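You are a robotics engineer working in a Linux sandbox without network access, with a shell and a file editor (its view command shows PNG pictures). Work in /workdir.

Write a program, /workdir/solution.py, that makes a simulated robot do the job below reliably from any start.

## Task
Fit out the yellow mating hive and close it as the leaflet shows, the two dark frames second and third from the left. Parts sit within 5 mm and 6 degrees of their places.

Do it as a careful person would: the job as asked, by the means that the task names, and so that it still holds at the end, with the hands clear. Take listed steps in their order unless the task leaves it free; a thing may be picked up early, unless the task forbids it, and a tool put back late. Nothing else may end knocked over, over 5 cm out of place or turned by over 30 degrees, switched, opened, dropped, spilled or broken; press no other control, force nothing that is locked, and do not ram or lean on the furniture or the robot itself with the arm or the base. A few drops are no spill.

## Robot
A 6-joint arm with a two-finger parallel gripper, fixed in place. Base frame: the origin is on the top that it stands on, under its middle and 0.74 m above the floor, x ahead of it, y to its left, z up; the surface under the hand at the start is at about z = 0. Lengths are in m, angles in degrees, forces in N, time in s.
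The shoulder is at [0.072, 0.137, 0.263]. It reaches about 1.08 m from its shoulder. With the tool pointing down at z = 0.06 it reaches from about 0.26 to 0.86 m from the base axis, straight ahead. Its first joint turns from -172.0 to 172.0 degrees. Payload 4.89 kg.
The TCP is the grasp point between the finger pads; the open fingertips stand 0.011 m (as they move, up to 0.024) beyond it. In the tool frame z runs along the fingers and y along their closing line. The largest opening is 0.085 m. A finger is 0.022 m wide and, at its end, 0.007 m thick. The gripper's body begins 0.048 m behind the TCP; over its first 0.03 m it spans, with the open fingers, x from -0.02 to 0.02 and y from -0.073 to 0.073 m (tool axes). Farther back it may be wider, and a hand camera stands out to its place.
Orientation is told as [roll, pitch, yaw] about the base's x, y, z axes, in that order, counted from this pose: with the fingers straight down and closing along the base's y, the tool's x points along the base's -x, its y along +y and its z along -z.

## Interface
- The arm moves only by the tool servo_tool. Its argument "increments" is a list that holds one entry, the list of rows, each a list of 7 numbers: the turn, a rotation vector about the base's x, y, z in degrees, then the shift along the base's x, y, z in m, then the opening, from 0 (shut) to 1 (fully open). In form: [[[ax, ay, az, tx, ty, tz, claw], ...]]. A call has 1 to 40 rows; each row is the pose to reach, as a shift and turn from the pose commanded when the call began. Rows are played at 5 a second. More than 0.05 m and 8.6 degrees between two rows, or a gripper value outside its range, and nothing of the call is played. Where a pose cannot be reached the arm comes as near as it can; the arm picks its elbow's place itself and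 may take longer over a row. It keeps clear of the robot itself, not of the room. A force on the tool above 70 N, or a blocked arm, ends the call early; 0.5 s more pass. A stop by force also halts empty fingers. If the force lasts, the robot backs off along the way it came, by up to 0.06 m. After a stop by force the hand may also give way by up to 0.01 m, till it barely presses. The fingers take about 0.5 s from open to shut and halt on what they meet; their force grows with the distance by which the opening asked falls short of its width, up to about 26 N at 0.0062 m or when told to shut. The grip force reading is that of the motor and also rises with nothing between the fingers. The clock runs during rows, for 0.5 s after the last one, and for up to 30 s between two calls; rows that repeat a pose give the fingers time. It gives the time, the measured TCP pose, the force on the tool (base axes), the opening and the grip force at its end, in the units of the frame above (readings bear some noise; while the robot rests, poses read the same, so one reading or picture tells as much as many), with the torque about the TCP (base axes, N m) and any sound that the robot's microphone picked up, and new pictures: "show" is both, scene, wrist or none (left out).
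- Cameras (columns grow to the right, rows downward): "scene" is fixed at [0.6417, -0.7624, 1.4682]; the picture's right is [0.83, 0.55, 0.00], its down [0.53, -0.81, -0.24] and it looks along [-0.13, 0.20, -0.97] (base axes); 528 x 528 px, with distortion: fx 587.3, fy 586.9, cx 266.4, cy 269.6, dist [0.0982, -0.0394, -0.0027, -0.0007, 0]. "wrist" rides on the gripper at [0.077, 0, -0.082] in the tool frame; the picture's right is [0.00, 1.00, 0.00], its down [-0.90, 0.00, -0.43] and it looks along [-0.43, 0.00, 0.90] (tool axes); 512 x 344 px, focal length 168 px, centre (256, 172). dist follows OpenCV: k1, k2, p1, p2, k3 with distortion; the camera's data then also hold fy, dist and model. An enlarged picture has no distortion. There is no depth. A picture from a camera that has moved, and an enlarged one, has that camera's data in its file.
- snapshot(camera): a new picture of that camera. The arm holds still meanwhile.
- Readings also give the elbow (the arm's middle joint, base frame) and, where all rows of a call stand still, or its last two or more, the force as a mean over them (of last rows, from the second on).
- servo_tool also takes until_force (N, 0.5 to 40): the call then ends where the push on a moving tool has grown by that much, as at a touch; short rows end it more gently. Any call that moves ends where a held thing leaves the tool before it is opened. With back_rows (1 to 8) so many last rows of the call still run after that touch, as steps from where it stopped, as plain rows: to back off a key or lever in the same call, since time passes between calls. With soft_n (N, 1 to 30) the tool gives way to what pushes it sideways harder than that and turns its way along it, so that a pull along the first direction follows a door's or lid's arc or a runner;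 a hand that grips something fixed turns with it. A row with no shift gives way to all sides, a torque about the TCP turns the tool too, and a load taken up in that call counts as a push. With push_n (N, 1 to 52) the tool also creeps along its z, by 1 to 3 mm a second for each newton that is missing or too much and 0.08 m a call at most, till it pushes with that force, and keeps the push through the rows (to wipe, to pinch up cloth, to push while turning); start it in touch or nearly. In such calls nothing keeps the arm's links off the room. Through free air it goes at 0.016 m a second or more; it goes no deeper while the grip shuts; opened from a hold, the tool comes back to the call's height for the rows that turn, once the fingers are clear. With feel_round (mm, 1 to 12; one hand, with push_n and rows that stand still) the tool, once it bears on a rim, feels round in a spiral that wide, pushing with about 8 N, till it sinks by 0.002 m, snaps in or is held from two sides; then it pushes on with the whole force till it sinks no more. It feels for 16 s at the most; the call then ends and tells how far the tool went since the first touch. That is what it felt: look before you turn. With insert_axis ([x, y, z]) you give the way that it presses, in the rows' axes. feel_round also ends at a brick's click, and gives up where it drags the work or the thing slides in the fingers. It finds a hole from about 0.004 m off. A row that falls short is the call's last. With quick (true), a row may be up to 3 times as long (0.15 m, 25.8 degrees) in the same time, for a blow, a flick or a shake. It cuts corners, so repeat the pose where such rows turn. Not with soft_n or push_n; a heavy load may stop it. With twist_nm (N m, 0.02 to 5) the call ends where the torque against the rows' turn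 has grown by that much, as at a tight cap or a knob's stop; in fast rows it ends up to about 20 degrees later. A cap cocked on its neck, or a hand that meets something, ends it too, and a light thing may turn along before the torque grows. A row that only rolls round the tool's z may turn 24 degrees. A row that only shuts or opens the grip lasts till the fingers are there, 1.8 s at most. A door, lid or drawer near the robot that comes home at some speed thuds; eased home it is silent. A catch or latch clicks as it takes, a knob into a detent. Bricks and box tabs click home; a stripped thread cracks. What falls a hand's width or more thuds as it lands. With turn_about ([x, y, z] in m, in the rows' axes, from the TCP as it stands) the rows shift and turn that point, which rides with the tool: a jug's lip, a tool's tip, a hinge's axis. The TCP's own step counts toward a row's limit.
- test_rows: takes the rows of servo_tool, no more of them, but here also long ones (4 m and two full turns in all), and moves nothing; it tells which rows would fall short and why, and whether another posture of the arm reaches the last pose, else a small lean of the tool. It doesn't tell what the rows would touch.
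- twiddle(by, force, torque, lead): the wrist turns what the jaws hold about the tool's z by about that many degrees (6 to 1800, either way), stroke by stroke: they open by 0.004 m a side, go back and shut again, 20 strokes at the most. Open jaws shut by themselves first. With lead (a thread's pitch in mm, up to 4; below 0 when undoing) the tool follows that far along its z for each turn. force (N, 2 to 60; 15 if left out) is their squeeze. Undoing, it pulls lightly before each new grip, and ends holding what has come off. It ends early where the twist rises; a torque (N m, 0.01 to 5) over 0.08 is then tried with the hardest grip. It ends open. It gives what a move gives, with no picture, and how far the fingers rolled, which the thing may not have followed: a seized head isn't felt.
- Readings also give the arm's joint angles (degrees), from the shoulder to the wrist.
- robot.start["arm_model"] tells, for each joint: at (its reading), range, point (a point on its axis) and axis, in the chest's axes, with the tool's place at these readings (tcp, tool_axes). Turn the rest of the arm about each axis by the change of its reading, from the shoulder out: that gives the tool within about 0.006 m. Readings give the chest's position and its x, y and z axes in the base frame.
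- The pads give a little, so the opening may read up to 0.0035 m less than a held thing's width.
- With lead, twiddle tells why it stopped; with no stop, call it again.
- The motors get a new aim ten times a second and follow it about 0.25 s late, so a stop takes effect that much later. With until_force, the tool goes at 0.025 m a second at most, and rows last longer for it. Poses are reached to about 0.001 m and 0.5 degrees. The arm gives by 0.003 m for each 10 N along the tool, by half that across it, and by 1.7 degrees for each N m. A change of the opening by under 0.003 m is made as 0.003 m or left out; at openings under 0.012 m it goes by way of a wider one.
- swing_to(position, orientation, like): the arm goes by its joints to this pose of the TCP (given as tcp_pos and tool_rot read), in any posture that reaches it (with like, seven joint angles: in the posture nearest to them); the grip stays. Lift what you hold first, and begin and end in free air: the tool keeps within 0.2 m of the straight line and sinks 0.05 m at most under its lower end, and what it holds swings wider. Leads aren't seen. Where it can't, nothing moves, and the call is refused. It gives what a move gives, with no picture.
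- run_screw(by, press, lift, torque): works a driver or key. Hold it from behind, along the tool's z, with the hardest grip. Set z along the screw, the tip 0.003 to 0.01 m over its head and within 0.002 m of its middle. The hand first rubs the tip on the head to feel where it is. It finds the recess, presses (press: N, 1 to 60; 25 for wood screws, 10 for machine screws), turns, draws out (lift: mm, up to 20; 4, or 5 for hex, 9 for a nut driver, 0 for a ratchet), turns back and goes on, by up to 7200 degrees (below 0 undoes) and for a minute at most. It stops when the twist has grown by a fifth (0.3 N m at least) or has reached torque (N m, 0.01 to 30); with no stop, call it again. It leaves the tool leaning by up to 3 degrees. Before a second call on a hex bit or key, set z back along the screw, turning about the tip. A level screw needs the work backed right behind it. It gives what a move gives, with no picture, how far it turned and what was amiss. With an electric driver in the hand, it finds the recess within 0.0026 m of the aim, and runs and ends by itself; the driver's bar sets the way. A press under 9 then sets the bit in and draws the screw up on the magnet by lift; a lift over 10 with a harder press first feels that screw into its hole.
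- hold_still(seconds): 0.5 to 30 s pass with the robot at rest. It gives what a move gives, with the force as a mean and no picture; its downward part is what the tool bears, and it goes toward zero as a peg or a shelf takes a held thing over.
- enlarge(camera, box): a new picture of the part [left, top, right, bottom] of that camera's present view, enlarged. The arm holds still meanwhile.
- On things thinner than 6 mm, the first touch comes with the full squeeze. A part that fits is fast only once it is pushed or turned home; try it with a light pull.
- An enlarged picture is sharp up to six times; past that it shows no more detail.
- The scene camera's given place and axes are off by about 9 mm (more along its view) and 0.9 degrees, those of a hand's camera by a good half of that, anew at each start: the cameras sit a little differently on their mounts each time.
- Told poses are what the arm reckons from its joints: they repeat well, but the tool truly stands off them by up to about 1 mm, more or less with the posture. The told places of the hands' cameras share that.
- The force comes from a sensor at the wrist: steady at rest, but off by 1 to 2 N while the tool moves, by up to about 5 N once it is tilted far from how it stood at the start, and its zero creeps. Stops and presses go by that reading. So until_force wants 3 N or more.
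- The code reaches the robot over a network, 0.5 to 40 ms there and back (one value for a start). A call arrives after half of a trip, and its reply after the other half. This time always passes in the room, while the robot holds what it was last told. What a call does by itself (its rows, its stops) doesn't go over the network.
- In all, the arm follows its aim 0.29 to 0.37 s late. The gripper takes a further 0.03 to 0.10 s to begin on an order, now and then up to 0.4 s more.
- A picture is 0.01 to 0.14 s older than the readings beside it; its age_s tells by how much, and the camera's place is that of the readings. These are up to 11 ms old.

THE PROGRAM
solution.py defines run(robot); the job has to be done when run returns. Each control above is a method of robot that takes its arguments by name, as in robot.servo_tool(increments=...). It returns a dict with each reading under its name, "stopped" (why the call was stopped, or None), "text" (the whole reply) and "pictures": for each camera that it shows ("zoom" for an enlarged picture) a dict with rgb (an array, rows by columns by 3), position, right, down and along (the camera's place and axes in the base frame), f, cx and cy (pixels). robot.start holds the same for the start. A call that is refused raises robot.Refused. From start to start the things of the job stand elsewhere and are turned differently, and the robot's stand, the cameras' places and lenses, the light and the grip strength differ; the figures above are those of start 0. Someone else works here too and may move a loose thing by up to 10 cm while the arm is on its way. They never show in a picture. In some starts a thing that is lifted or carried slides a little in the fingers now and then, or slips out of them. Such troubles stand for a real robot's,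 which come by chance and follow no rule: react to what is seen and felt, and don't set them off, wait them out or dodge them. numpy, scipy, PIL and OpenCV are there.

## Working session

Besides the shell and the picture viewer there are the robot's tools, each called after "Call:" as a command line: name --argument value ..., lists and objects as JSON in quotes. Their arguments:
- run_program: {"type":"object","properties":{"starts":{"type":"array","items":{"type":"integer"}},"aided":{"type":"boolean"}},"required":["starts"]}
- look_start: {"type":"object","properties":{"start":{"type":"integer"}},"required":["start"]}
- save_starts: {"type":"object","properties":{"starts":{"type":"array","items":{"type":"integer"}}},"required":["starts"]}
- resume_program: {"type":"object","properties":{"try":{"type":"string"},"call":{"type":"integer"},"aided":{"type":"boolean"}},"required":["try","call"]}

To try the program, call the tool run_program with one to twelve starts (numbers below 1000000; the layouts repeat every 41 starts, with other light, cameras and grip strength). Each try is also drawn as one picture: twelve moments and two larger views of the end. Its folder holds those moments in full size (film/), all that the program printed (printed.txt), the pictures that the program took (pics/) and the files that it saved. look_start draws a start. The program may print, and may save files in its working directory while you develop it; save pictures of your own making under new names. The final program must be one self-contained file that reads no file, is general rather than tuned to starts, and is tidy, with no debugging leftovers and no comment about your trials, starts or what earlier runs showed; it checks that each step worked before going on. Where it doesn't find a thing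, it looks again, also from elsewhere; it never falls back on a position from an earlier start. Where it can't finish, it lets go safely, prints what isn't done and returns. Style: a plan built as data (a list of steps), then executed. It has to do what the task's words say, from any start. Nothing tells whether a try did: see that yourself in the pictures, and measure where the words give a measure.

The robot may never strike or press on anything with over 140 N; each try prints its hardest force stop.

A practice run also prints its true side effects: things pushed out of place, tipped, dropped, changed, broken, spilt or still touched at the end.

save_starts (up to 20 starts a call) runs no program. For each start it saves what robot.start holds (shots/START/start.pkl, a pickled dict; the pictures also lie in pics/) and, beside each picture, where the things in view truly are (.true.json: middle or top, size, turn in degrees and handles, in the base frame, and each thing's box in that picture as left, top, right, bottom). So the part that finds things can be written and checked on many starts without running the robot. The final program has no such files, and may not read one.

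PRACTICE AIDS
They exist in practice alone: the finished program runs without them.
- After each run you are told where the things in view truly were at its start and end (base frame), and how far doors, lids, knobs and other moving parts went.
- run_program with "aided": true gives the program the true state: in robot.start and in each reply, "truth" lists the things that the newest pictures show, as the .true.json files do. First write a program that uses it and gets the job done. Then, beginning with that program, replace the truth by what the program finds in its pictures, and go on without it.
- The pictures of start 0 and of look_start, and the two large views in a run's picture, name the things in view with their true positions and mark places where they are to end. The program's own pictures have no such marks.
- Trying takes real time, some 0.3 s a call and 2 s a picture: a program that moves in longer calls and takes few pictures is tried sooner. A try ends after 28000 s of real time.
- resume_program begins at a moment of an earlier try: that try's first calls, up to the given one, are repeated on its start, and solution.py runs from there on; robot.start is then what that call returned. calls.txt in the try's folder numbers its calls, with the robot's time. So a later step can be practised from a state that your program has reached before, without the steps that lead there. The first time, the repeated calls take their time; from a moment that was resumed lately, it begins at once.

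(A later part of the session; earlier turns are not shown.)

```bash
cd /workdir && cat src/e_sight.py src/f_search.py
```

```text
# ---------------------------------------------------------------- matching solids to pictures

class Camera:
    """What is learnt about the wrist camera: how it sits on its mount, and its colour cast."""

    AS_MOUNTED = np.diag(np.array([6 * MM] * 3 + [0.008] * 3) ** -2.0)

    def __init__(self, picture):
        self.size, self.focal = np.array(picture["rgb"].shape[1::-1]), picture["f"]
        self.correction, self.certainty, self.palette = np.zeros(6), self.AS_MOUNTED, None

    def balance(self, views):
        """Learn the colour cast from the table top in these views."""
        ground = np.array([(r * np.cos(a), r * np.sin(a), 0) for r in np.arange(0.3, 0.95, 0.015)
                           for a in np.radians(np.arange(-80, 30, 1.5))])
        samples = [view.sample(view.project(ground)[None], 1)[0, view.frames(view.project(ground))] for view in views]
        self.palette = make_palette(white_balance(np.vstack(samples)))

    def chances(self, rgb, colours):
        """The chance that each pixel shows the colour of that number."""
        code = np.clip(rgb, 0, 255).astype(np.int32) >> 2
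        return self.palette[code[..., 0] << 12 | code[..., 1] << 6 | code[..., 2], colours]


class View:
    """A picture, with the place it was taken from and the hand (and its load) in the foreground."""

    def __init__(self, picture, camera, foreground):
        self.camera, self.foreground, self.rgb = camera, foreground, picture["rgb"]
        self.focal, self.centre = picture["f"], np.array([picture["cx"], picture["cy"]]) - 0.5
        self.size = np.array(self.rgb.shape[1::-1])
        self.mount = shift(*picture["position"])
        axes = np.column_stack([picture[axis] for axis in ("right", "down", "along")])
        self.mount[:3, :3] = Rotation.from_matrix(axes).as_matrix()
        self.blurs = {}

    @property
    def pose(self):
        return self.mount @ twist(self.camera.correction)

    def in_front_of(self, shape):
        return [body for body in self.foreground if body[0] is not shape]

    def project(self, points):
        local = apply(inverse(self.pose), points)
        return self.centre + self.focal * local[..., :2] / np.maximum(local[..., 2:], 1e-4)

    def frames(self, pixels, margin=3):
        return ((pixels > margin) & (pixels < self.size - 1 - margin)).all(-1)

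    def render(self, bodies, block):
        """For square blocks of pixels: the range to the nearest of the (shape, pose) bodies, and its colour."""
        pixels = np.stack(np.meshgrid(*(np.arange(0, size, block) + (block - 1) / 2 for size in self.size)), axis=-1)
        rays = unit(np.insert((pixels - self.centre) / self.focal, 2, 1, axis=-1))
        ranges, colours = np.full(rays.shape[:2], np.inf), np.zeros(rays.shape[:2], int)
        for shape, pose in bodies:
            eye = inverse(pose) @ self.pose
            for ray_row, range_row, colour_row in zip(rays, ranges, colours):
                reach, face = shape.cast(eye[:3, 3], ray_row @ eye[:3, :3].T)
                nearer = reach < range_row
                range_row[nearer], colour_row[nearer] = reach[nearer], shape.colours[face[nearer]]
        return ranges, colours

    @cached_property
    def free_range(self):
        """For blocks of 8 by 8 pixels: how far the view is free of the foreground."""
        return minimum_filter(self.render(self.foreground, 8)[0], 3)

    def repainted(self, rgb):
        view = copy.copy(self)
        view.rgb, view.blurs = rgb, {}
        return view

    def without(self, bodies):
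        """The view with all painted over that looks as these bodies should."""
        colours = self.render(bodies, 4)[1]
        alike = self.camera.chances(cv2.resize(self.rgb, colours.shape[::-1], interpolation=cv2.INTER_AREA), colours)
        explained = cv2.resize(cv2.blur(alike, (3, 3)), tuple(self.size)) > 0.55
        return self.repainted(np.where(explained[..., None], BLANK, self.rgb))

    def shows(self, points, pixels):
        blocks = pixels.clip(0, self.size - 1).astype(int) // 8
        ranges = np.linalg.norm(points - self.mount[:3, 3], axis=-1)
        return self.frames(pixels) & (ranges < self.free_range[blocks[..., 1], blocks[..., 0]])

    def sample(self, pixels, blur):
        blur = round(max(blur, 0.6), 1)
        if blur not in self.blurs:
            self.blurs[blur] = cv2.GaussianBlur(self.rgb.astype(np.float32), (0, 0), blur)
        return cv2.remap(self.blurs[blur], pixels.astype(np.float32), None, cv2.INTER_CUBIC,
                         borderMode=cv2.BORDER_REPLICATE)


def unhidden(points, origin, bodies):
    """Which of the points show from `origin` past the (shape, pose) bodies."""
    free = np.ones(len(points), bool)
    ranges = np.linalg.norm(points - origin, axis=1)
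    rays = unit(points - origin)
    for shape, pose in bodies:
        middle = apply(pose, shape.middle) - origin
        near = free & (np.linalg.norm(np.cross(rays, middle), axis=1) < shape.radius)
        if near.any():
            free[near] = shape.cast(apply(inverse(pose), origin), rays[near] @ pose[:3, :3])[0] > ranges[near] - MM
    return free


def visible_edges(view, shape, pose, others):
    origin = view.pose[:3, 3]
    pixel = np.linalg.norm(apply(pose, shape.middle) - origin) / view.focal
    points, across, colours = shape.outline(apply(inverse(pose), origin), max(4 * pixel, shape.radius / 40))
    keep = view.frames(view.project(apply(pose, points)))
    keep[keep] = unhidden(apply(pose, points[keep]), origin, view.in_front_of(shape) + others)
    return points[keep], across[keep], colours[keep]


def seek_edges(view, pixels, normals, colours, width):
    """Along each normal: how far off an edge between the expected colours lies, how sure that is, and how well lit."""
    step = max(0.5, width / 4)
    offsets = step * np.arange(-14, 15)
    lines = pixels[:, None] + offsets[:, None] * normals[:, None]
    aside = 1.5 * step * normals[:, None, ::-1] * [1, -1]
    profile = sum(view.sample(lines + k * aside, 0.7 * step) for k in (-1, 0, 1)) / 3
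    slope = np.linalg.norm(profile[:, 2:] - profile[:, :-2], axis=2)
    before, here, after = slope[:, 2:-4], slope[:, 3:-3], slope[:, 4:-2]
    at = offsets[4:-4] + step * np.clip(0.5 * (before - after) / np.minimum(before - 2 * here + after, -1e-6), -1, 1)
    strength = np.where((here > before) & (here >= after), here ** 2 / (here ** 2 + 7 ** 2), 0)
    reach = int(np.clip(round(2 / step), 2, 4))
    agreement = 1.0
    for side, seen in enumerate((profile[:, 4 - reach:25 - reach], profile[:, 4 + reach:25 + reach])):
        beyond = colours[:, [side]] < 0
        chance = view.camera.chances(seen, np.where(beyond, colours[:, [1 - side]], colours[:, [side]]))
        agreement = agreement * np.where(beyond, 1 - 0.75 * chance, 0.05 + 0.95 * chance)
    weights = strength * agreement * np.exp(-0.5 * (at / width) ** 2)
    light = np.clip((profile[:, 14 - reach:15 + reach].max((1, 2)) - 45) / 70, 0.08, 1)
    return (weights * at).sum(1) / (weights.sum(1) + 1e-9), weights.max(1), light


Match = namedtuple("Match", "pose quality")


def fit(shape, pose, views, leeway, reach, others=(), pivot=None, calibrate=False):
    """Move the shape till its edges lie on those in the views.

    `leeway` is how far it may be off, in three shifts (mm) and three turns along and about the axes
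    of `pivot`; `reach` is how far edges are first looked for. With `calibrate`, the camera's mount
    is fitted too.
    """
    camera, others = views[0].camera, list(others)
    pivot = shift(*apply(pose, shape.middle)) if pivot is None else pivot
    axes, hinge = pivot[:3, :3], apply(inverse(pose), pivot[:3, 3])
    prior = block_diag(np.diag(np.multiply(leeway, [MM] * 3 + [np.radians(1)] * 3) ** -2.0),
                       camera.certainty * (1 if calibrate else 1e10))
    moved = np.zeros(12)
    widths = list(np.geomspace(reach, 0.4 * MM, 2 + int(2.5 * np.log(reach / (0.4 * MM))))) + [0.4 * MM]
    for round_, width in enumerate([reach] + widths):
        if round_ % 3 == 0:
            edges = [visible_edges(view, shape, pose, others) for view in views]
        middle = apply(pose, hinge)
        normal, pull, scores = prior.copy(), -prior @ moved, [np.zeros((0, 2))]
        for view, (points, across, colours) in zip(views, edges):
            if len(points) < 4:
                continue
            points, across = apply(pose, points), across @ pose[:3, :3].T
            eye = view.pose
            pixel = np.linalg.norm(points - eye[:3, 3], axis=1).mean() / view.focal
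            pixels = view.project(points)
            motion = (view.project(points + 1e-5 * across) - pixels) / 1e-5
            tangent = view.project(points + 1e-5 * np.cross(across, unit(points - eye[:3, 3]))) - pixels
            normals = unit(tangent[:, ::-1] * [1, -1])
            gain = (motion * normals).sum(1)
            normals, gain = normals * np.sign(gain)[:, None], np.abs(gain)
            offsets, sure, light = seek_edges(view, pixels, normals, colours, max(width / pixel, 1.2))
            rows = np.hstack([across @ axes, np.cross(points - middle, across) @ axes,
                              -across @ eye[:3, :3], -np.cross(points - eye[:3, 3], across) @ eye[:3, :3]])
            noise = (0.6 * pixel) ** 2 + (0.3 * MM) ** 2 + (0.5 * width) ** 2
            weights = sure / (sure + 0.2) * min(1, 60 / len(points)) / noise
            normal += rows.T @ (rows * weights[:, None])
            pull += rows.T @ (weights * offsets / gain)
            scores.append(np.column_stack([sure * light, light])[colours[:, 0] != colours[:, 1]])
        step = np.linalg.solve(normal, pull)
        moved += step
        pose = shift(*middle) @ twist(np.concatenate([axes @ step[:3], axes @ step[3:6]])) @ shift(*-middle) @ pose
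        if calibrate:
            camera.correction = camera.correction + step[6:]
            camera.certainty = np.linalg.inv(np.linalg.inv(normal)[6:, 6:])
    found, expected = np.vstack(scores).sum(0)
    return Match(pose, found / (expected + 5))


# ---------------------------------------------------------------- searching the table top

def resting(shape, attitude):
    """The pose of a shape in that attitude, with its middle over the origin and its foot at z = 0."""
    middle = apply(attitude, shape.middle)
    return shift(-middle[0], -middle[1], -lowest(shape, attitude)) @ attitude


def template(shape, pose, cell):
    """Weighted points that should show a colour, and points round the outline that should not."""
    count = int(shape.radius / cell) + 3
    grid = np.mgrid[-count:count + 1, -count:count + 1, 2:3].reshape(3, -1).T * [cell, cell, shape.radius]
    eyes = [shift(*apply(pose, shape.middle)) @ turn("z", azimuth) @ turn("x", lean)
            for azimuth, lean in [(0, 0)] + [(azimuth, 30) for azimuth in range(0, 360, 60)]]
    surface = []
    for eye in eyes:
        local = inverse(pose) @ eye
        reach, face = shape.cast(apply(local, grid), np.tile(-local[:3, 2], (len(grid), 1)))
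        hit = np.isfinite(reach)
        points = apply(eye, grid[hit]) - reach[hit, None] * eye[:3, 2]
        surface.append(np.column_stack([points, shape.colours[face[hit]]]))
    top, around = surface[0], apply(eyes[0], grid)[:, :2]
    apart = np.linalg.norm(around[:, None] - top[:, :2], axis=2)
    ring = (apart.min(1) > 1.2 * cell) & (apart.min(1) < 2.6 * cell)
    outside = np.column_stack([around[ring], top[apart[ring].argmin(1), 2:]])
    inside = top[apart[ring].min(0) < 3.7 * cell]
    groups = [np.random.default_rng(0).permutation(group)[:120] for group in (np.vstack(surface), inside, outside)]
    weights = [np.full(len(group), weight / len(group)) for group, weight in zip(groups, (0.5, 0.5, -0.7))]
    return np.vstack(groups)[:, :3], np.vstack(groups)[:, 3].astype(int), np.concatenate(weights)


def colour_slice(views, xs, ys, height, colour):
    """The chance of a colour at each point of a level plane, as a mean over the views."""
    plane = np.stack(np.broadcast_arrays(xs[:, None], ys, height), axis=-1)
    total, count = 0.0, 0.8
    for view in views:
        pixels = view.project(plane).clip(-9, 9999)
        shows = view.shows(plane, pixels)
        total, count = total + shows * view.camera.chances(view.sample(pixels, 0.7), colour), count + shows
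    return (total / count).astype(np.float32)


def search(shape, attitudes, views, centre, span, floors, most):
    """The likeliest poses of a shape that rests at one of the heights `floors`, within `span` of `centre`."""
    cell = np.clip(shape.radius / 13, 0.0025, 0.012)
    inner, margin = int(span / cell), int(shape.radius / cell) + 5
    xs, ys = (middle + cell * np.arange(-inner - margin, inner + margin + 1) for middle in centre[:2])
    plane = lru_cache(None)(lambda level, colour: colour_slice(views, xs, ys, floors[0] + level * 2 * cell, colour))
    layer = lru_cache(32)(lambda level, colour, weight: np.float32(weight) * plane(level, colour))
    stances = [resting(shape, attitude) for attitude in attitudes]
    templates = [(pose, *template(shape, pose, cell)) for pose in stances]
    found = []
    for (pose, points, colours, weights), floor in itertools.product(templates, floors):
        levels = np.round((points[:, 2] + floor - floors[0]) / (2 * cell))
        layers = list(map(layer, levels, colours, weights))
        yaws = np.arange(0, 360, 8)
        scores = np.zeros((len(yaws), 2 * inner + 1, 2 * inner + 1), np.float32)
        for score, yaw in zip(scores, yaws):
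            cells = np.round(apply(turn("z", yaw), points)[:, :2] / cell).astype(int) + margin
            for image, (i, j) in zip(layers, cells):
                score += image[i:i + 2 * inner + 1, j:j + 2 * inner + 1]
        highest = maximum_filter(scores, (7, 9, 9), mode=("wrap", "nearest", "nearest"))
        found += [(scores[k, i, j], shift(xs[i + margin], ys[j + margin], floor) @ turn("z", yaws[k]) @ pose)
                  for k, i, j in np.argwhere((scores == highest) & (scores > 0.06))]
    poses = []
    for _, pose in sorted(found, key=lambda item: -item[0]):
        if len(poses) < most and all(misfit(shape, pose, other) > 1.7 * cell for other in poses):
            poses.append(pose)
    return poses


def misfit(shape, pose, other):
    """How far the shape in one pose sticks out of itself in the other; none for a turn that it is alike in."""
    return shape.distance(apply(inverse(other) @ pose, shape.corners)).max()


def cover(shape, pose, views, others=()):
    """How far the surface of a shape has its own colours in the views, from 0 to 1."""
    chances = [np.zeros(3)]
    for view in views:
        eye = view.pose[:3, 3]
        aims = np.random.default_rng(0).uniform(shape.low, shape.high, (150, 3))
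        rays = unit(aims - apply(inverse(pose), eye))
        reach, face = shape.cast(apply(inverse(pose), eye), rays)
        hit = np.isfinite(reach)
        points, colours = eye + reach[hit, None] * rays[hit] @ pose[:3, :3].T, shape.colours[face[hit]]
        keep = view.frames(view.project(points)) & unhidden(points, eye, view.in_front_of(shape) + list(others))
        if keep.any():
            chances.append(view.camera.chances(view.sample(view.project(points[keep])[None], 0.7)[0], colours[keep]))
    return np.concatenate(chances).mean()
```

```bash
cd /workdir && cat src/i_things.py src/j_find.py
```

```text
# ---------------------------------------------------------------- the things, and where to hold them

Grip = namedtuple("Grip", "pose width cost")
LEANS = (0, -12, 12, -22, 22, -32, 32)
ALL_ROUND = tuple(range(-180, 180, 15))


def grips(point, across, width, depths, leans=LEANS, cost=0.0, slant=0):
    """Grips that close along the heading `across`, with the fingertips `depths` past the point (mm).

    The tool leans about its closing line; the first of the depths costs least.
    """
    frame = shift(*np.multiply(point, MM)) @ turn("z", across - 90) @ turn("x", slant) @ DOWN
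    return [Grip(frame @ turn("y", lean) @ shift(z=depth * MM - fingertip(width * MM)) @ turn("z", side), width * MM,
                 cost + 0.6 * rank)
            for (rank, depth), lean, side in itertools.product(enumerate(depths), leans, (0, 180))]


def rescue_grips(points, axis, width, depths):
    """Grips from all round that close along an axis, for a part that has fallen over."""
    return [grip for point in points
            for grip in grips(point, 90 * (axis != "x"), width, depths, ALL_ROUND, 1.5, 90 * (axis == "z"))]


def round_grips(top, width, depths):
    return ([grip for across in range(0, 180, 15) for grip in grips((0, 0, top), across, width, depths)]
            + rescue_grips([(0, 0, top - 7), (0, 0, top - 12)], "x", width, (6, 1)))


def frame_grips(top, bar, body):
    """Grips on the top bar, best where the camera sees the frame's foot; if it lies flat, on the rim or a lug."""
    on_bar = [grip._replace(cost=grip.cost + (grip.pose[2, 0] > -0.15)) for y in (0, -25, 25)
              for grip in grips((0, y, top), 0, bar, (11, 8, 6), cost=abs(y) / 20)]
    on_rim = (rescue_grips([(0, y, top - 6) for y in (-50, 0, 50)], "x", bar, (6,))
              + rescue_grips([(0, -44, 40), (0, 44, 40), (0, -44, 4), (0, 0, 4), (0, 44, 4)], "x", body, (6,)))
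    on_lug = [grip._replace(pose=shift(z=(top - 6) * MM) @ turn("y", side) @ grip.pose)
              for side in (-90, 90) for y in (-63, 63)
              for grip in grips((0, y, bar / 2), 0, 12, (bar - 3, bar - 6), (0, -15, 15, -30, 30), cost=1.0)]
    return on_bar + on_rim + on_lug


def turns_about(point, *turns):
    centre = shift(*np.multiply(point, MM))
    return tuple(centre @ one @ inverse(centre) for one in turns)


CROWN_GRIPS = (grips((2, 0, 22), 90, 16, (12, 10, 8), LEANS + (-42, 42))
               + grips((10, 0, 22), 0, 60, (12, 10, 8), LEANS + (-42, 42), cost=1.0))
SLIDE_GRIPS = (grips((0, -18, 43), 0, 15, (6, 3), range(-100, 101, 10))
               + [grip for z in (40, 47, 28) for grip in grips((0, -2.4, z), 0, 50, (7, 4), ALL_ROUND, cost=0.5)]
               + rescue_grips([(x, -2.4, z) for x in (-20, 20) for z in (8, 44)], "y", 4.8, (5,))
               + rescue_grips([(x, -2.4, 25) for x in (-17, 17)], "z", 50, (5,)))
FEEDER_GRIPS = (grips((0, 0, 96), 90, 10, (22, 14)) + rescue_grips([(0, 0, 82)], "y", 10, (10, 4))
                + rescue_grips([(0, y, 45) for y in (-35, 0, 35)], "x", 41, (10,)))
CANDY_GRIPS = grips((0, 0, 89.7), 0, 28.4, (9, 7)) + [
    grip for axis, width in (("x", 28.4), ("y", 33.4))
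    for grip in rescue_grips([(0, 0, z) for z in (80, 68, 45, 22, 10)], axis, width, (5, 0))]
CAGE_GRIPS = round_grips(58, 22, (11, 9)) + rescue_grips([(0, 0, 10), (0, 0, 26)], "x", 12, (4,))
UPRIGHT, ON_SIDE, ON_FACE = (np.eye(4),), (turn("y", 90),), (turn("x", 90),)
BACK_TO_FRONT = (turn("z", 180),)
FRAME_MIRRORS = turns_about((0, 0, 44), *(turn("x", angle) for angle in (90, 180, 270)))
SLIDE_MIRRORS = turns_about((0, -2.4, 25), *(turn("y", 90 * k) @ turn("z", 180 * (k // 4)) for k in range(1, 8)))
CANDY_FLIP, = turns_about((0, 0, 44.85), turn("x", 180))
HIVE_LIFT = 0.001
FURNISHINGS = ("hive", "basin", "leaflet", "parts board", "frame rack")
TAKERS = ("feeder", "crown board")
HANGING = ("excluder", "pale frame", "dark frame")

# turns: in how many positions about its upright axis it is alike; plain: the quality of a good match;
# near: the thing it is first looked for by; floor: the height it is likely to rest at;
# mirrors: turns that it looks much the same after; lying: how it can be laid down; attitudes: how it may be found.
Kind = namedtuple("Kind", "shape count turns plain near floor grips mirrors lying attitudes",
                  defaults=((), (), UPRIGHT, UPRIGHT))
KINDS = {
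    "hive": Kind(HIVE, 1, 1, 0.36, None, HIVE_LIFT, (), BACK_TO_FRONT),
    "leaflet": Kind(LEAFLET, 1, 1, 0.48, None, 0.0, grips((0, 54.7, 264.6), 90, 3.3, (30,), (0, -20, 20), slant=-30),
                    BACK_TO_FRONT),
    "basin": Kind(BASIN, 1, 2, 0.35, None, 0.0),
    "roof": Kind(ROOF, 1, 2, 0.6, None, 0.008, grips((0, 0, 62), 90, 18, (13, 11, 9))),
    "crown board": Kind(CROWN, 1, 1, 0.55, None, 0.008, CROWN_GRIPS, BACK_TO_FRONT),
    "parts board": Kind(TRAY, 1, 1, 0.45, "crown board", 0.0, (), BACK_TO_FRONT),
    "feeder": Kind(FEEDER, 1, 2, 0.58, "parts board", 0.008, FEEDER_GRIPS, (), ON_SIDE),
    "candy block": Kind(CANDY, 2, 2, 0.62, "parts board", 0.006, CANDY_GRIPS, (turn("z", 90),), ON_SIDE + ON_FACE),
    "queen cage": Kind(CAGE, 1, 12, 0.54, "parts board", 0.006, CAGE_GRIPS,
                       turns_about((0, 0, 29), turn("x", 180)), ON_FACE),
    "entrance slide": Kind(SLIDE, 1, 1, 0.6, "parts board", 0.006, SLIDE_GRIPS, SLIDE_MIRRORS,
                           (turn("x", 56), turn("x", -90)), tuple(turn("x", tilt) for tilt in (0, 30, 55, -90, 180))),
    "cork": Kind(CORK, 1, 12, 0.6, "parts board", 0.006, round_grips(21, 32, (12, 10, 7)),
                 turns_about((0, 0, 13.5), turn("x", 180)), ON_FACE),
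    "excluder": Kind(EXCLUDER, 1, 2, 0.52, "roof", 0.010, frame_grips(94, 12, 3), FRAME_MIRRORS, ON_SIDE),
    "frame rack": Kind(RACK, 1, 1, 0.35, "excluder", 0.0),
    "pale frame": Kind(PALE_FRAME, 3, 2, 0.44, "frame rack", 0.016, frame_grips(88, 16, 12), FRAME_MIRRORS, ON_SIDE),
    "dark frame": Kind(DARK_FRAME, 2, 2, 0.32, "frame rack", 0.016, frame_grips(88, 16, 12), FRAME_MIRRORS, ON_SIDE),
}


class Thing:
    """One thing on the table. Its pose is None while it is not found; once seated it rides with the hive."""

    def __init__(self, name):
        self.name, self.kind, self.shape = name, KINDS[name], KINDS[name].shape
        self.looks, self.tried_grips = self.shape, []
        self.pose = self.home = self.seat = self.spot = None

    @property
    def middle(self):
        return apply(self.pose, self.shape.middle)

    def corners(self, margin=0.0):
        """The corners of a box round the thing."""
        return apply(self.pose, list(itertools.product(*zip(self.shape.low - margin, self.shape.high + margin))))

    def twins(self, pose):
        return [pose @ turn("z", 360 * k / self.kind.turns) for k in range(self.kind.turns)]

    def error(self, pose):
        """How far it is from a pose: a distance and an angle."""
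        turned = min(np.linalg.norm(rotation_between(self.pose, twin)) for twin in self.twins(pose))
        angle = angle_between(self.pose[:3, 2], pose[:3, 2]) if self.kind.turns > 2 else turned
        return np.linalg.norm(self.middle - apply(pose, self.shape.middle)), angle


# ---------------------------------------------------------------- finding the things

SURE, FAIR, FAINT = 0.8, 0.55, 0.35
LEDGES = (0.04, 0.07, 0.1, 0.125)
TABLE_QUARTERS = [(0.3, 0.3, 0.1), (0.7, 0.2, 0.0), (0.7, -0.25, 0.0), (0.3, -0.3, 0.0)]


def best_of(matches):
    return max(matches, key=lambda match: match.quality, default=Match(None, 0.0))


def preferred(likely, unlikely, factor):
    """The likely match, unless the other is better by that factor."""
    return unlikely if unlikely.quality > factor * likely.quality else likely


def judge(bench, thing, pose, views, reach, level=False):
    """Fit a thing from a first guess. A good match has a quality near 1; wrong colours lower it."""
    shape = thing.looks
    others = bench.bodies(thing, *bench.riders(thing))
    if thing.name in FURNISHINGS or thing.seat is not None or len(views) < 2:
        lift, tilt = 0.3, 0.1
    elif level:
        hinge = shape.cores[0] if thing.name in HANGING else shape.middle
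        lift, tilt, pose = 3, 0.02, shift(*apply(pose, hinge)) @ turn("z", heading(pose[:3, 0])) @ shift(*-hinge)
    else:
        lift, tilt = 3, 10 if shape is SLIDE or angle_between(pose[:3, 2], UP) > 4 else 1.5
    match = fit(shape, pose, views, (reach / MM, reach / MM, lift, tilt, tilt, 8), reach, others)
    return Match(match.pose, match.quality / thing.kind.plain * min(1, cover(shape, match.pose, views, others) / 0.55))


def fallen_attitudes(kind):
    tilts = (25, 55, 90) + (-25, -55, -90) * (kind.turns == 1)
    return tuple(turn(axis, tilt) for axis in ("x" if kind.turns > 2 else "xy") for tilt in tilts) + (turn("x", 180),)


def plausible(bench, thing, pose):
    """Whether a thing in this pose keeps out of the others, and rests on something."""
    if thing is bench.hive:
        return True
    bodies = bench.bodies(thing)
    if any(overlap(thing.shape, pose, *body) for body in bodies if body[0] not in (TRAY, RACK, CROWN)):
        return False
    fellows = [other.middle for other in bench.known() if other.name == thing.name and other is not thing]
    if any(np.linalg.norm(apply(pose, thing.shape.middle) - middle) < 0.012 for middle in fellows):
        return False
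    on_ground = -0.012 < lowest(thing.shape, pose) < thing.kind.floor + 0.015
    return on_ground or any(gap(thing.shape, pose, *body) < 0.007 for body in bodies)


def weigh(bench, thing, guess, views, reach, level=False):
    """As judge, but a pose that is not plausible counts for little."""
    pose, quality = judge(bench, thing, guess, views, reach, level)
    return Match(pose, quality if plausible(bench, thing, pose) else min(quality, 1) * 0.4)


def seek(bench, thing, views, centre, span, fallen):
    """The best match of a thing within `span` of `centre`; if `fallen`, in any attitude and on top of others too."""
    kind, filled = thing.kind, bench.riders(thing)
    attitudes = kind.attitudes + fallen_attitudes(kind) * fallen
    floors = (kind.floor if thing.seat is None else thing.pose[2, 3],) + LEDGES * (fallen and span < 0.4)
    most = 4 + 2 * kind.count + len(attitudes) + 3 * (len(floors) - 1) + 4 * (span > 0.4)
    guesses = [guess for shape in [thing.looks] + [SHEET] * (thing is bench.leaflet)
               for guess in search(shape, attitudes, views, centre, span, floors, most)
               if not filled or angle_between(guess[:3, 0], thing.pose[:3, 0]) < 90]
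    rack = bench.first("frame rack").pose
    if thing.name in HANGING and rack is not None:
        hung = [rack @ shift(notch * MM, 0, kind.floor - rack[2, 3]) for notch in RACK_NOTCHES]
        guesses += [pose for pose in hung if np.abs(pose[:2, 3] - centre[:2]).max() < span]
    reach = np.clip(thing.shape.radius / 8, 0.006, 0.02)
    matches = sorted((weigh(bench, thing, guess, views, reach) for guess in guesses), key=lambda match: -match.quality)
    mirrors = UPRIGHT + kind.mirrors * (not filled and (fallen or kind.turns == 1))
    return best_of(matches + [weigh(bench, thing, match.pose @ mirror, views, reach)
                              for match in matches[:2 + fallen] for mirror in mirrors])


def recognise(bench, thing, views, centre=None, span=0.13, fallen=False):
    """Find a thing in the views, where it was or within `span` of `centre`. Tells whether it was found."""
    if not views:
        return False
    half_hidden = thing.seat is not None or bench.load is not None
    fair, margin = (FAINT, 1.35) if half_hidden else (FAIR, 1.15)
    match = best_of([] if thing.pose is None else [judge(bench, thing, thing.pose, views, 0.005)])
    for anyhow in (False, True)[:1 + fallen]:
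        if match.quality < SURE:
            other = seek(bench, thing, views, thing.middle if centre is None else centre, span, anyhow)
            match = preferred(match, other, margin if match.quality > fair else 1)
    if match.quality < fair:
        return False
    tilt = angle_between(match.pose[:3, 2], UP)
    if tilt > 8 and len(views) > 1:
        mirrored = [weigh(bench, thing, match.pose @ mirror, views, 0.004) for mirror in thing.kind.mirrors]
        match = best_of([match] + mirrored)
    if 0.3 < tilt < (24 if thing.name in HANGING else 8) and thing.shape is not SLIDE:
        match = preferred(weigh(bench, thing, match.pose, views, 0.004, level=True), match, 1.15)
    bench.settle(thing, handiest(thing, match.pose) if tilt > 30 else match.pose)
    return True


def handiest(thing, pose):
    """Of the poses that a fallen part looks the same in, the one that its grips are laid out for."""
    if thing.kind.turns > 2:
        return pose @ turn("z", heading(pose[2, :2]) - 90)
    if thing.shape is CANDY:
        foot = (pose if thing.pose is None else thing.pose)[:3, 3]
        return min(pose, pose @ CANDY_FLIP, key=lambda twin: np.linalg.norm(twin[:3, 3] - foot) + 3 * twin[2, 3])
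    return pose


def find_rack(bench, views):
    """Place the rack, which is hard to see, by the things that hang in it."""
    rack, hung = bench.first("frame rack"), [thing for thing in bench.known() if thing.name in HANGING]
    rack.pose = None
    guesses = [shift(*thing.middle[:2]) @ turn("z", heading(thing.pose[:3, 0]) + side) @ shift(-notch * MM)
               for thing in hung[:1] for side in (0, 180) for notch in RACK_NOTCHES]
    held = [sum(abs(apply(inverse(guess), thing.middle)[0]) < 0.125 for thing in hung) for guess in guesses]
    rack.pose = best_of([judge(bench, rack, guess, views, 0.003)
                         for guess, count in zip(guesses, held) if count == max(held)]).pose


def face_board(bench):
    """The parts board looks much the same both ways round; the crown board and the feeder on it tell which it is."""
    board = bench.first("parts board")
    if board.pose is not None:
        crown, feeder = (apply(inverse(board.pose), bench.first(name).middle) for name in ("crown board", "feeder"))
        board.pose = board.pose @ turn("z", 180 * (crown[1] + feeder[0] > 0))


def spot_in_table(bench, thing, views):
    """Search the views for a thing: by its neighbour, or all over the table unless it hangs in the rack."""
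    neighbour = bench.first(thing.kind.near) if thing.kind.near else None
    if thing.shape is RACK:
        find_rack(bench, views)
    elif neighbour in bench.known():
        recognise(bench, thing, views, neighbour.middle, 0.3)
    elif thing.name not in HANGING:
        recognise(bench, thing, views, (0.5, 0.0), 0.65)


def area(centre, span):
    return np.array(list(itertools.product(*((middle - span, middle + span) for middle in centre[:2]), (0, 0.1))))


def locate(bench, thing, count=2):
    """Look at a thing closely. If it is not where it was, look round there, and then all over the table."""
    subject = [thing, *bench.riders(thing)]
    fallen = thing.name not in FURNISHINGS
    start = next((one.middle for one in (thing, bench.first(thing.kind.near or "hive")) if one.pose is not None), None)
    for centre, span, extra in ((start, 0, 0), (start, 0.14, 1), (start, 0.28, 1), ((0.55, 0.0), 0.5, 2)):
        if centre is None or (thing.pose is None and not span):
            continue
        if span:
            views = bench.look_at(area(centre, span), count + extra, subject)
            if not recognise(bench, thing, views, centre, span + 0.08, fallen):
                continue
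        for _ in range(2):
            before = thing.middle
            views = bench.look_at(thing.corners(0.015), count + extra, subject)
            if not recognise(bench, thing, views, fallen=fallen and bool(span or thing.tried_grips)):
                break
            if np.linalg.norm(thing.middle - before) < 0.02:
                return views
    raise Trouble(f"the {thing.name} was not found")


def look_round(bench, thing):
    """See anew where the loose parts beside a thing are."""
    beside = [other for other in bench.loose()
              if other is not thing and np.linalg.norm(other.middle - thing.middle) < 0.16]
    if beside:
        views = bench.look_at(np.vstack([other.corners(0.02) for other in beside]), 3, beside)
        for other in beside:
            recognise(bench, other, views, fallen=True)


def calibrate(bench, views=()):
    """Learn how the camera sits on its mount: from the open finger pads, and from views of the hive."""
    blend = bench.wide_views[0].repainted(np.median([view.rgb for view in bench.wide_views], axis=0))
    (_, tool), *blend.foreground = blend.foreground
    for reach in (0.008, 0.003):
        bench.camera.certainty = Camera.AS_MOUNTED
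        fit(OPEN_PADS, tool, [blend], [0.05] * 6, reach, calibrate=True)
    if views:
        pose = shift(z=HIVE_LIFT - bench.hive.pose[2, 3]) @ bench.hive.pose
        match = fit(HIVE, pose, views, (10, 10, 0.3, 0.05, 0.05, 4), 0.006, bench.bodies(bench.hive), calibrate=True)
        bench.settle(bench.hive, match.pose)


def survey(bench):
    """Look over the table from high up. The base stays still, as its shoulder might sweep the leaflet."""
    arm = bench.arm
    ready = arm.pose.copy()
    ready[:3, 3] = apply(shift(*HUB) @ turn("z", arm.joints[0]), (0.42, SIDE_STEP, 0.21))
    arm.move(ready, 0.15)
    arm.straighten_wrist()
    for stations in (((0.40, 0.6), (0.58, 0.45)), ((0.5, 0.55), (0.3, 0.5))):
        for order, station in zip((1, -1), stations):
            bench.wide_views += [bench.overlook(*station, np.array(target)) for target in TABLE_QUARTERS[::order]]
        spot_things(bench)
        if bench.hive.pose is not None and bench.leaflet.pose is not None:
            return
    if bench.hive.pose is None:
        locate(bench, bench.hive)


def spot_things(bench):
    """Find in the wide views what shows in them; the frames are left for a closer look."""
    bench.camera.balance(bench.wide_views)
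    calibrate(bench)
    for thing in bench.things:
        if thing.pose is None and thing.name not in ("dark frame", "pale frame"):
            spot_in_table(bench, thing, bench.wide_views)
        if thing is bench.hive and thing.pose is not None:
            calibrate(bench, bench.wide_views)


def take_stock(bench):
    """Look closely at the hive and at both boards."""
    views = bench.look_at(bench.hive.corners(0.02), 4, [bench.hive])
    if not recognise(bench, bench.hive, views):
        views = locate(bench, bench.hive, 4)
    bench.camera.balance(views + bench.wide_views)
    calibrate(bench, views + bench.wide_views[::2])
    if bench.first("excluder").pose is None:
        find_rack(bench, locate(bench, bench.first("excluder")) + bench.wide_views)
    for names in (("crown board", "parts board", "feeder", "candy block", "queen cage", "entrance slide", "cork"),
                  ("roof", "excluder", "frame rack", "pale frame", "dark frame")):
        group = [thing for name in names for thing in bench.things if thing.name == name]
        known = [thing.corners(0.03) for thing in group if thing.pose is not None and thing.shape is not TRAY]
        views = bench.look_at(np.vstack(known), 3, group) if known else []
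        for thing in group:
            if thing.pose is None or thing.shape is RACK or not recognise(bench, thing, views):
                thing.pose = None
                spot_in_table(bench, thing, views)
    for thing in bench.things:
        if thing.pose is None and thing.name not in FURNISHINGS:
            locate(bench, thing)
    find_rack(bench, views + bench.wide_views)
    face_board(bench)
    bench.wide_views.clear()
    for thing in bench.loose():
        thing.home = thing.pose
```

```bash
cd /workdir && cat src/h_bench.py src/k_choose.py
```

```text
# ---------------------------------------------------------------- getting about and taking pictures

class Bench:
    """The robot at its table, and what it knows of the things there."""

    def __init__(self, robot):
        self.arm, self.camera = Arm(robot), Camera(robot.start["pictures"]["wrist"])
        self.things = [Thing(name) for name, kind in KINDS.items() for _ in range(kind.count)]
        self.hive, self.leaflet = self.first("hive"), self.first("leaflet")
        self.load, self.load_pose, self.load_width = None, None, None
        self.leaflet_home, self.wide_views, self.called = None, [], []

    def first(self, name):
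        return next(thing for thing in self.things if thing.name == name)

    def known(self):
        return [thing for thing in self.things if thing.pose is not None]

    def loose(self):
        """The parts that are still to go into the hive."""
        return [thing for thing in self.known() if thing.seat is None and thing.name not in FURNISHINGS]

    def riders(self, thing):
        """What moves with a thing: with the hive, the parts that are seated in it."""
        return [other for other in self.things if thing is self.hive and other.seat is not None]

    def settle(self, thing, pose):
        thing.pose = pose
        for rider in self.riders(thing):
            rider.pose = pose @ rider.seat

    def due(self):
        """The parts that the plan has called for and that are not seated, in its order."""
        return [thing for thing in self.called if thing.seat is None]

    def seat(self, thing):
        """Count a part as sitting level on its spot from now on."""
        found = inverse(thing.spot.goal) @ nearest_twin(thing, thing.pose, thing.spot.goal)
        thing.pose = thing.spot.goal @ shift(*found[:2, 3]) @ turn("z", heading(found[:3, 0]))
        thing.seat = inverse(self.hive.pose) @ thing.pose
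        self.redraw_hive()

    def unseat(self, things):
        for thing in things:
            thing.seat = None
        self.redraw_hive()

    def redraw_hive(self):
        self.hive.looks = joined([(HIVE, np.eye(4))] + [(rider.shape, rider.seat) for rider in self.riders(self.hive)])

    def bodies(self, *without):
        return [(thing.shape, thing.pose) for thing in self.known() if thing is not self.load and thing not in without]

    def carried(self):
        """The hand and its load, in the tool's frame."""
        if self.load is None:
            return [(hand(self.arm.opening), np.eye(4))]
        return [(hand(max(self.arm.width, 0)), np.eye(4)), (self.load.shape, self.load_pose)]

    def travel(self, joints):
        """Go to these joint angles if there is a free way."""
        steps = Room(self.bodies()).route(self.arm.joints, joints, self.carried())
        return steps is not None and self.arm.swing(steps, 0.13 if self.load else 0.2)

    def sight_of(self, points, tool):
        """The share of the points that the camera sees past the hand and its load, in this pose of the tool."""
        eye = tool @ CAMERA_IN_TOOL
        local = apply(inverse(eye), points)
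        framed = (np.abs(local[:, :2]) * self.camera.focal < local[:, 2:] * self.camera.size / 2).all(1)
        return (framed & unhidden(points, eye[:3, 3], [(shape, tool @ pose) for shape, pose in self.carried()])).mean()

    def picture(self, points=None):
        """A picture from where the hand is, enlarged on the points as far as they fit in."""
        size, zoom = self.camera.size, 1
        if points is not None:
            local = apply(inverse(self.arm.pose @ CAMERA_IN_TOOL @ twist(self.camera.correction)), points)
            pixels = size / 2 + self.camera.focal * local[:, :2] / local[:, 2:].clip(0.01)
            low, high = pixels.min(0).clip(0, size), pixels.max(0).clip(0, size)
            zoom = min(5, (size / (high - low + 16)).min())
        if zoom < 1.15:
            picture = self.arm.call("snapshot", camera="wrist")["pictures"]["wrist"]
        else:
            corner = ((low + high - size / zoom) / 2).clip(0, size - size / zoom)
            frame = [int(value) for value in (*corner, *(corner + size / zoom))]
            picture = self.arm.call("enlarge", camera="wrist", box=frame)["pictures"]["zoom"]
        robot = FIXTURES + [(UPPER_LIMB, arm_frames(self.arm.joints)[1])]
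        return View(picture, self.camera, [(shape, self.arm.pose @ pose) for shape, pose in self.carried()] + robot)

    def overlook(self, reach, height, target):
        """A wide picture of the target from high up, taken without turning the arm's base."""
        centre = shift(*apply(shift(*HUB) @ turn("z", self.arm.joints[0]), (reach, SIDE_STEP, height)))
        options = []
        for yaw, pitch in itertools.product(range(0, 360, 15), range(-40, 51, 10)):
            tool = centre @ turn("z", yaw) @ turn("y", pitch) @ DOWN @ shift(z=TOOL_LENGTH)
            joints, eye = joints_for(tool), tool @ CAMERA_IN_TOOL @ turn("x", 15)
            if joints is not None and joints[1] < 30:
                miss = angle_between(eye[:3, 2], target - eye[:3, 3])
                options.append((miss + 0.03 * np.abs(joints - self.arm.joints).max(), joints))
        self.arm.swing(np.linspace(self.arm.joints, min(options, key=lambda option: option[0])[1], 60), 0.2)
        return self.picture()

    def look_at(self, points, count, subject=(), earlier=()):
        """Pictures of the points from as different sides as can be reached."""
        centre = (points.min(0) + points.max(0)) / 2
        nearest = 0.22 + 0.7 * np.linalg.norm(points - centre, axis=1).max()
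        probes = centre + 0.4 * (points[::max(1, len(points) // 8)] - centre)
        others, room, options = self.bodies(*subject), Room(self.bodies()), []
        for azimuth, lean, far in itertools.product(range(0, 360, 30), (15, 33), (1, 1.4, 1.9)):
            stand = shift(*centre) @ turn("z", azimuth) @ turn("x", 180 + lean) @ shift(z=-nearest * far)
            hidden = 1 - unhidden(probes, stand[:3, 3], others).mean()
            for roll in range(0, 360, 45):
                eye = stand @ turn("z", roll) @ turn("x", -10)
                joints = joints_for(eye @ inverse(CAMERA_IN_TOOL))
                if joints is not None:
                    slant = angle_between(tool_pose(joints)[:3, 2], -UP)
                    options.append((0.8 * far + 3 * hidden + max(0, slant - 30) / 30, eye, joints))
        views = []
        for _ in range(count):
            eyes = [view.pose for view in [*earlier, *views]]

            def cost(option):
                alike = sum(1.5 * np.exp(-(angle_between(option[1][:3, 3] - centre, eye[:3, 3] - centre) / 35) ** 2)
                            + 0.6 * np.exp(-(angle_between(option[1][:3, 1], eye[:3, 1]) / 60) ** 2) for eye in eyes)
                return option[0] + alike + np.abs((option[2] - self.arm.joints) * [2, 1, 1, 1, 1, 1]).max() / 300

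            free = (joints for _, _, joints in sorted(options, key=cost)
                    if room.clearance(joints, self.carried()) > 0.025 and room.lets_turn(self.arm.joints[0], joints[0]))
            if any(self.travel(joints) for joints in itertools.islice(free, 12)):
                views.append(self.picture(points))
        return views


# ---------------------------------------------------------------- choosing grips and places

STAND_OFF, LET_GO, DROP_COST = 0.065, 0.0045, 300
Transfer = namedtuple("Transfer", "cost grip opening rise spot drop")


class Spot(namedtuple("Spot", "base pose way fall cant", defaults=(0, 0))):
    """A place for a part in the frame of the `base` thing, or on the table.

    `way` leads there, in mm from it. To make room for the hand, the part may be let go `fall` mm above
    its place, or go in canted about y and right itself when it is let go.
    """

    @property
    def frame(self):
        return np.eye(4) if self.base is None else self.base.pose

    @property
    def goal(self):
        return self.frame @ self.pose

    def poses(self, drop=0.0):
        """The poses that the part is carried through."""
        foot = shift(*self.pose[:3, 3])
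        canted = foot @ turn("y", self.cant) @ inverse(foot) @ self.pose
        return [self.frame @ shift(*np.multiply(offset, MM)) @ canted for offset in (*self.way, (0, 0, drop / MM))]


def at(x, y, z, yaw=0):
    return shift(x * MM, y * MM, z * MM) @ turn("z", yaw)


def tightness(clearance):
    return 0.5 * max(0.0, 0.007 / clearance - 1) if clearance > 0.0008 else np.inf


def slant_cost(tool):
    return (angle_between(tool[:3, 2], -UP) / 40) ** 1.5


def points_down(pose, grip):
    return pose[2, :3] @ grip.pose[:3, 2] < -0.05


def backed_off(tool):
    return [tool @ shift(z=-distance) for distance in (0, 0.008, 0.02, 0.04, STAND_OFF)]


def hand_gap(room, opening, tools):
    return min(room.gap_to(hand(opening), tool, 0.007) for tool in tools)


def within_reach(bench, room, tools):
    joints = [joints_for(tool) for tool in tools]
    return (all(angles is not None for angles in joints) and np.ptp(joints, axis=0).max() < 90
            and all(room.gap_to_arm(angles, [(hand(0.04), np.eye(4))]) > 0.002 for angles in joints)
            and room.lets_turn(bench.arm.joints[0], joints[0][0]))


def fits_round(shape, grip, opening):
    """Whether the fingers, this far open, get to their place without touching the part."""
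    return all(gap(hand(opening), tool, shape, np.eye(4), 0.002) > 0.0007 for tool in backed_off(grip.pose)[:4])


def pick_cost(bench, room, shape, pose, grip, rise):
    """What it costs to take a part with this grip, and how far to open for it."""
    tool = pose @ grip.pose
    lifted = [shift(z=rise * share) @ tool for share in (0, 0.3, 1)]
    if not (within_reach(bench, room, [tool, backed_off(tool)[-1], lifted[-1]])
            and fits_round(shape, grip, grip.width + 0.003)):
        return np.inf, None
    shut = hand_gap(room, grip.width, lifted)
    options = []
    for play in (0.012, 0.007, 0.004, 0.0025) if shut > 0.0008 else ():
        opening = grip.width + 2 * play
        if fits_round(shape, grip, opening):
            options.append((tightness(min(shut, hand_gap(room, opening, backed_off(tool)))) + tightness(play), opening))
            if options[-1][0] == 0:
                break
    return min(options, default=(np.inf, None))


def place_cost(bench, room, grip, spot):
    """What it costs to set a part down with this grip, and how far above its place to let go."""
    tools = [pose @ grip.pose for pose in spot.poses()]
    if not within_reach(bench, room, [tools[-1], tools[0], backed_off(tools[-1])[-1]]):
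        return np.inf, None
    options = []
    for drop in MM * np.arange(0, spot.fall + 1, 2):
        if options and min(options)[0] < DROP_COST * drop:
            break
        tools = [pose @ grip.pose for pose in spot.poses(drop)]
        way = [*tools, *(shift(z=height) @ tools[-1] for height in (0.01, 0.025))]
        clearance = min(hand_gap(room, grip.width, way),
                        hand_gap(room, grip.width + LET_GO, backed_off(tools[-1])) + 0.002)
        options.append((tightness(clearance) + DROP_COST * drop, drop))
    return min(options)


def best_transfer(bench, thing, pose, spots, without=(), limit=12.0):
    """The cheapest way to carry a thing from a pose to one of the spots with one grip, or None."""
    room = Room(bench.bodies(thing, *without))
    rise = next((rise for rise in (0.03, 0.06) if thing.name not in HANGING
                 and room.gap_to(thing.shape, shift(z=rise) @ pose) > 0.012), 0.11)
    spots = [spot._replace(pose=twin) for spot in spots for twin in thing.twins(spot.pose)]
    spots = [(spot, spot.goal) for spot in spots]
    options = []
    for number, grip in enumerate(thing.kind.grips):
        start = joints_for(pose @ grip.pose) if points_down(pose, grip) else None
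        for spot, goal in spots if start is not None else ():
            tool = goal @ grip.pose
            end = joints_for(tool) if points_down(goal, grip) else None
            if end is not None:
                cost = grip.cost + slant_cost(pose @ grip.pose) + slant_cost(tool) + np.abs(end - start).max() / 500
                cost += sum(angle_between(pose[:3, :3] @ grip.pose[:3, 2], way) < 6 for way in thing.tried_grips)
                options.append((cost + max(abs(start[5]), abs(end[5]), 140) / 30 - 140 / 30, number, spot))
    best, picks = None, {}
    for cost, number, spot in sorted(options, key=lambda option: option[0]):
        grip = thing.kind.grips[number]
        if cost > limit:
            break
        if number not in picks:
            picks[number] = pick_cost(bench, room, thing.shape, pose, grip, rise)
        if cost + picks[number][0] < limit:
            placing, drop = place_cost(bench, room, grip, spot)
            if cost + picks[number][0] + placing < limit:
                best = Transfer(cost + picks[number][0] + placing, grip, picks[number][1], rise, spot, drop)
                limit = 0.8 * best.cost - 0.1
    return best


def ground_heights(bodies, points):
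    """The height of what lies topmost at each of the points (x, y)."""
    sky = np.column_stack([points, np.ones(len(points))])
    depths = [shape.cast(apply(inverse(pose), sky), np.tile(-pose[2, :3], (len(sky), 1)))[0] for shape, pose in bodies]
    return np.maximum(0, 1 - np.min(depths, axis=0))


def free_spots(bench, thing, attitudes=UPRIGHT, count=4):
    """Places on the table or a board with room all round, the roomiest and handiest first."""
    bodies = bench.bodies(thing)
    table = Delaunay(np.vstack([apply(pose, shape.corners)[:, :2] for shape, pose in bodies]))
    grid = np.mgrid[-0.2:1.1:0.02, -0.8:0.8:0.02].transpose(1, 2, 0)
    heights = ground_heights(bodies + FIXTURES, grid.reshape(-1, 2)).reshape(grid.shape[:2])
    heights[table.find_simplex(grid) < 0] = 1
    stances = [resting(thing.shape, attitude) for attitude in attitudes]
    footprint = max(np.linalg.norm(apply(stance, thing.shape.corners)[:, :2], axis=1).max() for stance in stances)
    flat = sum(0.02 * distance_transform_edt(np.abs(heights - level) < 0.004) for level in (0.0, 0.008))
    room = 0.02 * distance_transform_edt(heights < 0.012)
    score = np.where(flat > footprint + 0.015, np.minimum(room - footprint, 0.08), -1)
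    score = score - 0.1 * np.abs(np.linalg.norm(grid - HUB[:2], axis=2) - 0.55)
    yaws = range(0, 360 // thing.kind.turns if attitudes is UPRIGHT else 360, 45)
    spots = []
    for _ in range(count):
        i, j = np.unravel_index(score.argmax(), score.shape)
        if score[i, j] > -0.5:
            spots += [Spot(None, shift(*grid[i, j], heights[i, j]) @ turn("z", yaw) @ stance, [(0, 0, 25)], 2)
                      for stance in stances for yaw in yaws]
        score[max(0, i - 4):i + 5, max(0, j - 4):j + 5] = -1
    return spots


def rack_spots(bench, thing):
    """Places where a frame, held aslant by a lug, is let go just over the rack's rails, so that it swings upright."""
    rack = bench.first("frame rack")
    room, spots = Room(bench.bodies(thing, rack)), []
    for tilt, notch, side in itertools.product((36, 24), RACK_NOTCHES, (0, 180)):
        poses = (rack.pose @ at(notch, 0, RAIL_Z + 22, side) @ at(aside, 0, 0) @ turn("y", tilt)
                 @ shift(*-thing.shape.cores[0]) for aside in (0, 10, 20))
        clear = (pose for pose in poses if room.gap_to(thing.shape, pose) > 0.004)
        spots += [Spot(None, pose, [100 * pose[:3, 2]], 12) for pose in itertools.islice(clear, 1)]
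    return spots


def rests(bench, thing):
    """Places to set a part down at, in order to take it with another grip."""
    if thing.name in HANGING:
        room = Room(bench.bodies(thing, bench.first("frame rack")))
        homes = [other.home for other in bench.things if other.name == thing.name and other.home is not None]
        return ([Spot(None, home, [(0, 0, 100)], 4) for home in homes if room.gap_to(thing.shape, home) > 0.004]
                + rack_spots(bench, thing))
    if thing.shape is SLIDE:
        hooked_on_walls = [Spot(bench.hive, at(75, y, SPACER_Z - 34.3, yaw), [(0, away, 46), (0, 0, 12)])
                           for y, yaw, away in ((68.4, 0, 4), (-68.4, 180, -4), (46.1, 180, -4), (-46.1, 0, 4))]
        return hooked_on_walls + free_spots(bench, thing, thing.kind.lying[:1], 2)
    return free_spots(bench, thing)


def next_transfer(bench, thing, spot):
    """What to carry next, and how, to get the thing to the spot.

    That is the thing itself, straight there or by way of a rest; else what blocks it; else the thing to an open place.
    """
    best = best_transfer(bench, thing, thing.pose, [spot])
    cost = best.cost if best else 20
    for rest in rests(bench, thing) if cost > 7 else ():
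        second = best_transfer(bench, thing, rest.goal, [spot], limit=min(10, cost - 2))
        first = second and best_transfer(bench, thing, thing.pose, [rest], limit=min(12, cost - second.cost - 1))
        if first:
            best, cost = first, first.cost + second.cost
            if cost < 9:
                break
    if best:
        return thing, best
    places = thing.middle, spot.goal[:3, 3]
    loose = [other for other in bench.loose() if other is not thing]
    nearest = sorted(loose, key=lambda other: other.shape.distance(apply(inverse(other.pose), places)).min())[:3]
    for count, other in enumerate(nearest, 1):
        if best_transfer(bench, thing, thing.pose, [spot, *rests(bench, thing)[:8]], nearest[:count]):
            aside = best_transfer(bench, other, other.pose, rests(bench, other))
            if aside:
                return other, aside
    for attitudes in (thing.kind.lying, (thing.pose,)):
        best = best_transfer(bench, thing, thing.pose, free_spots(bench, thing, attitudes, 2))
        if best:
            return thing, best
    raise Trouble(f"no way was found to take the {thing.name}")
```

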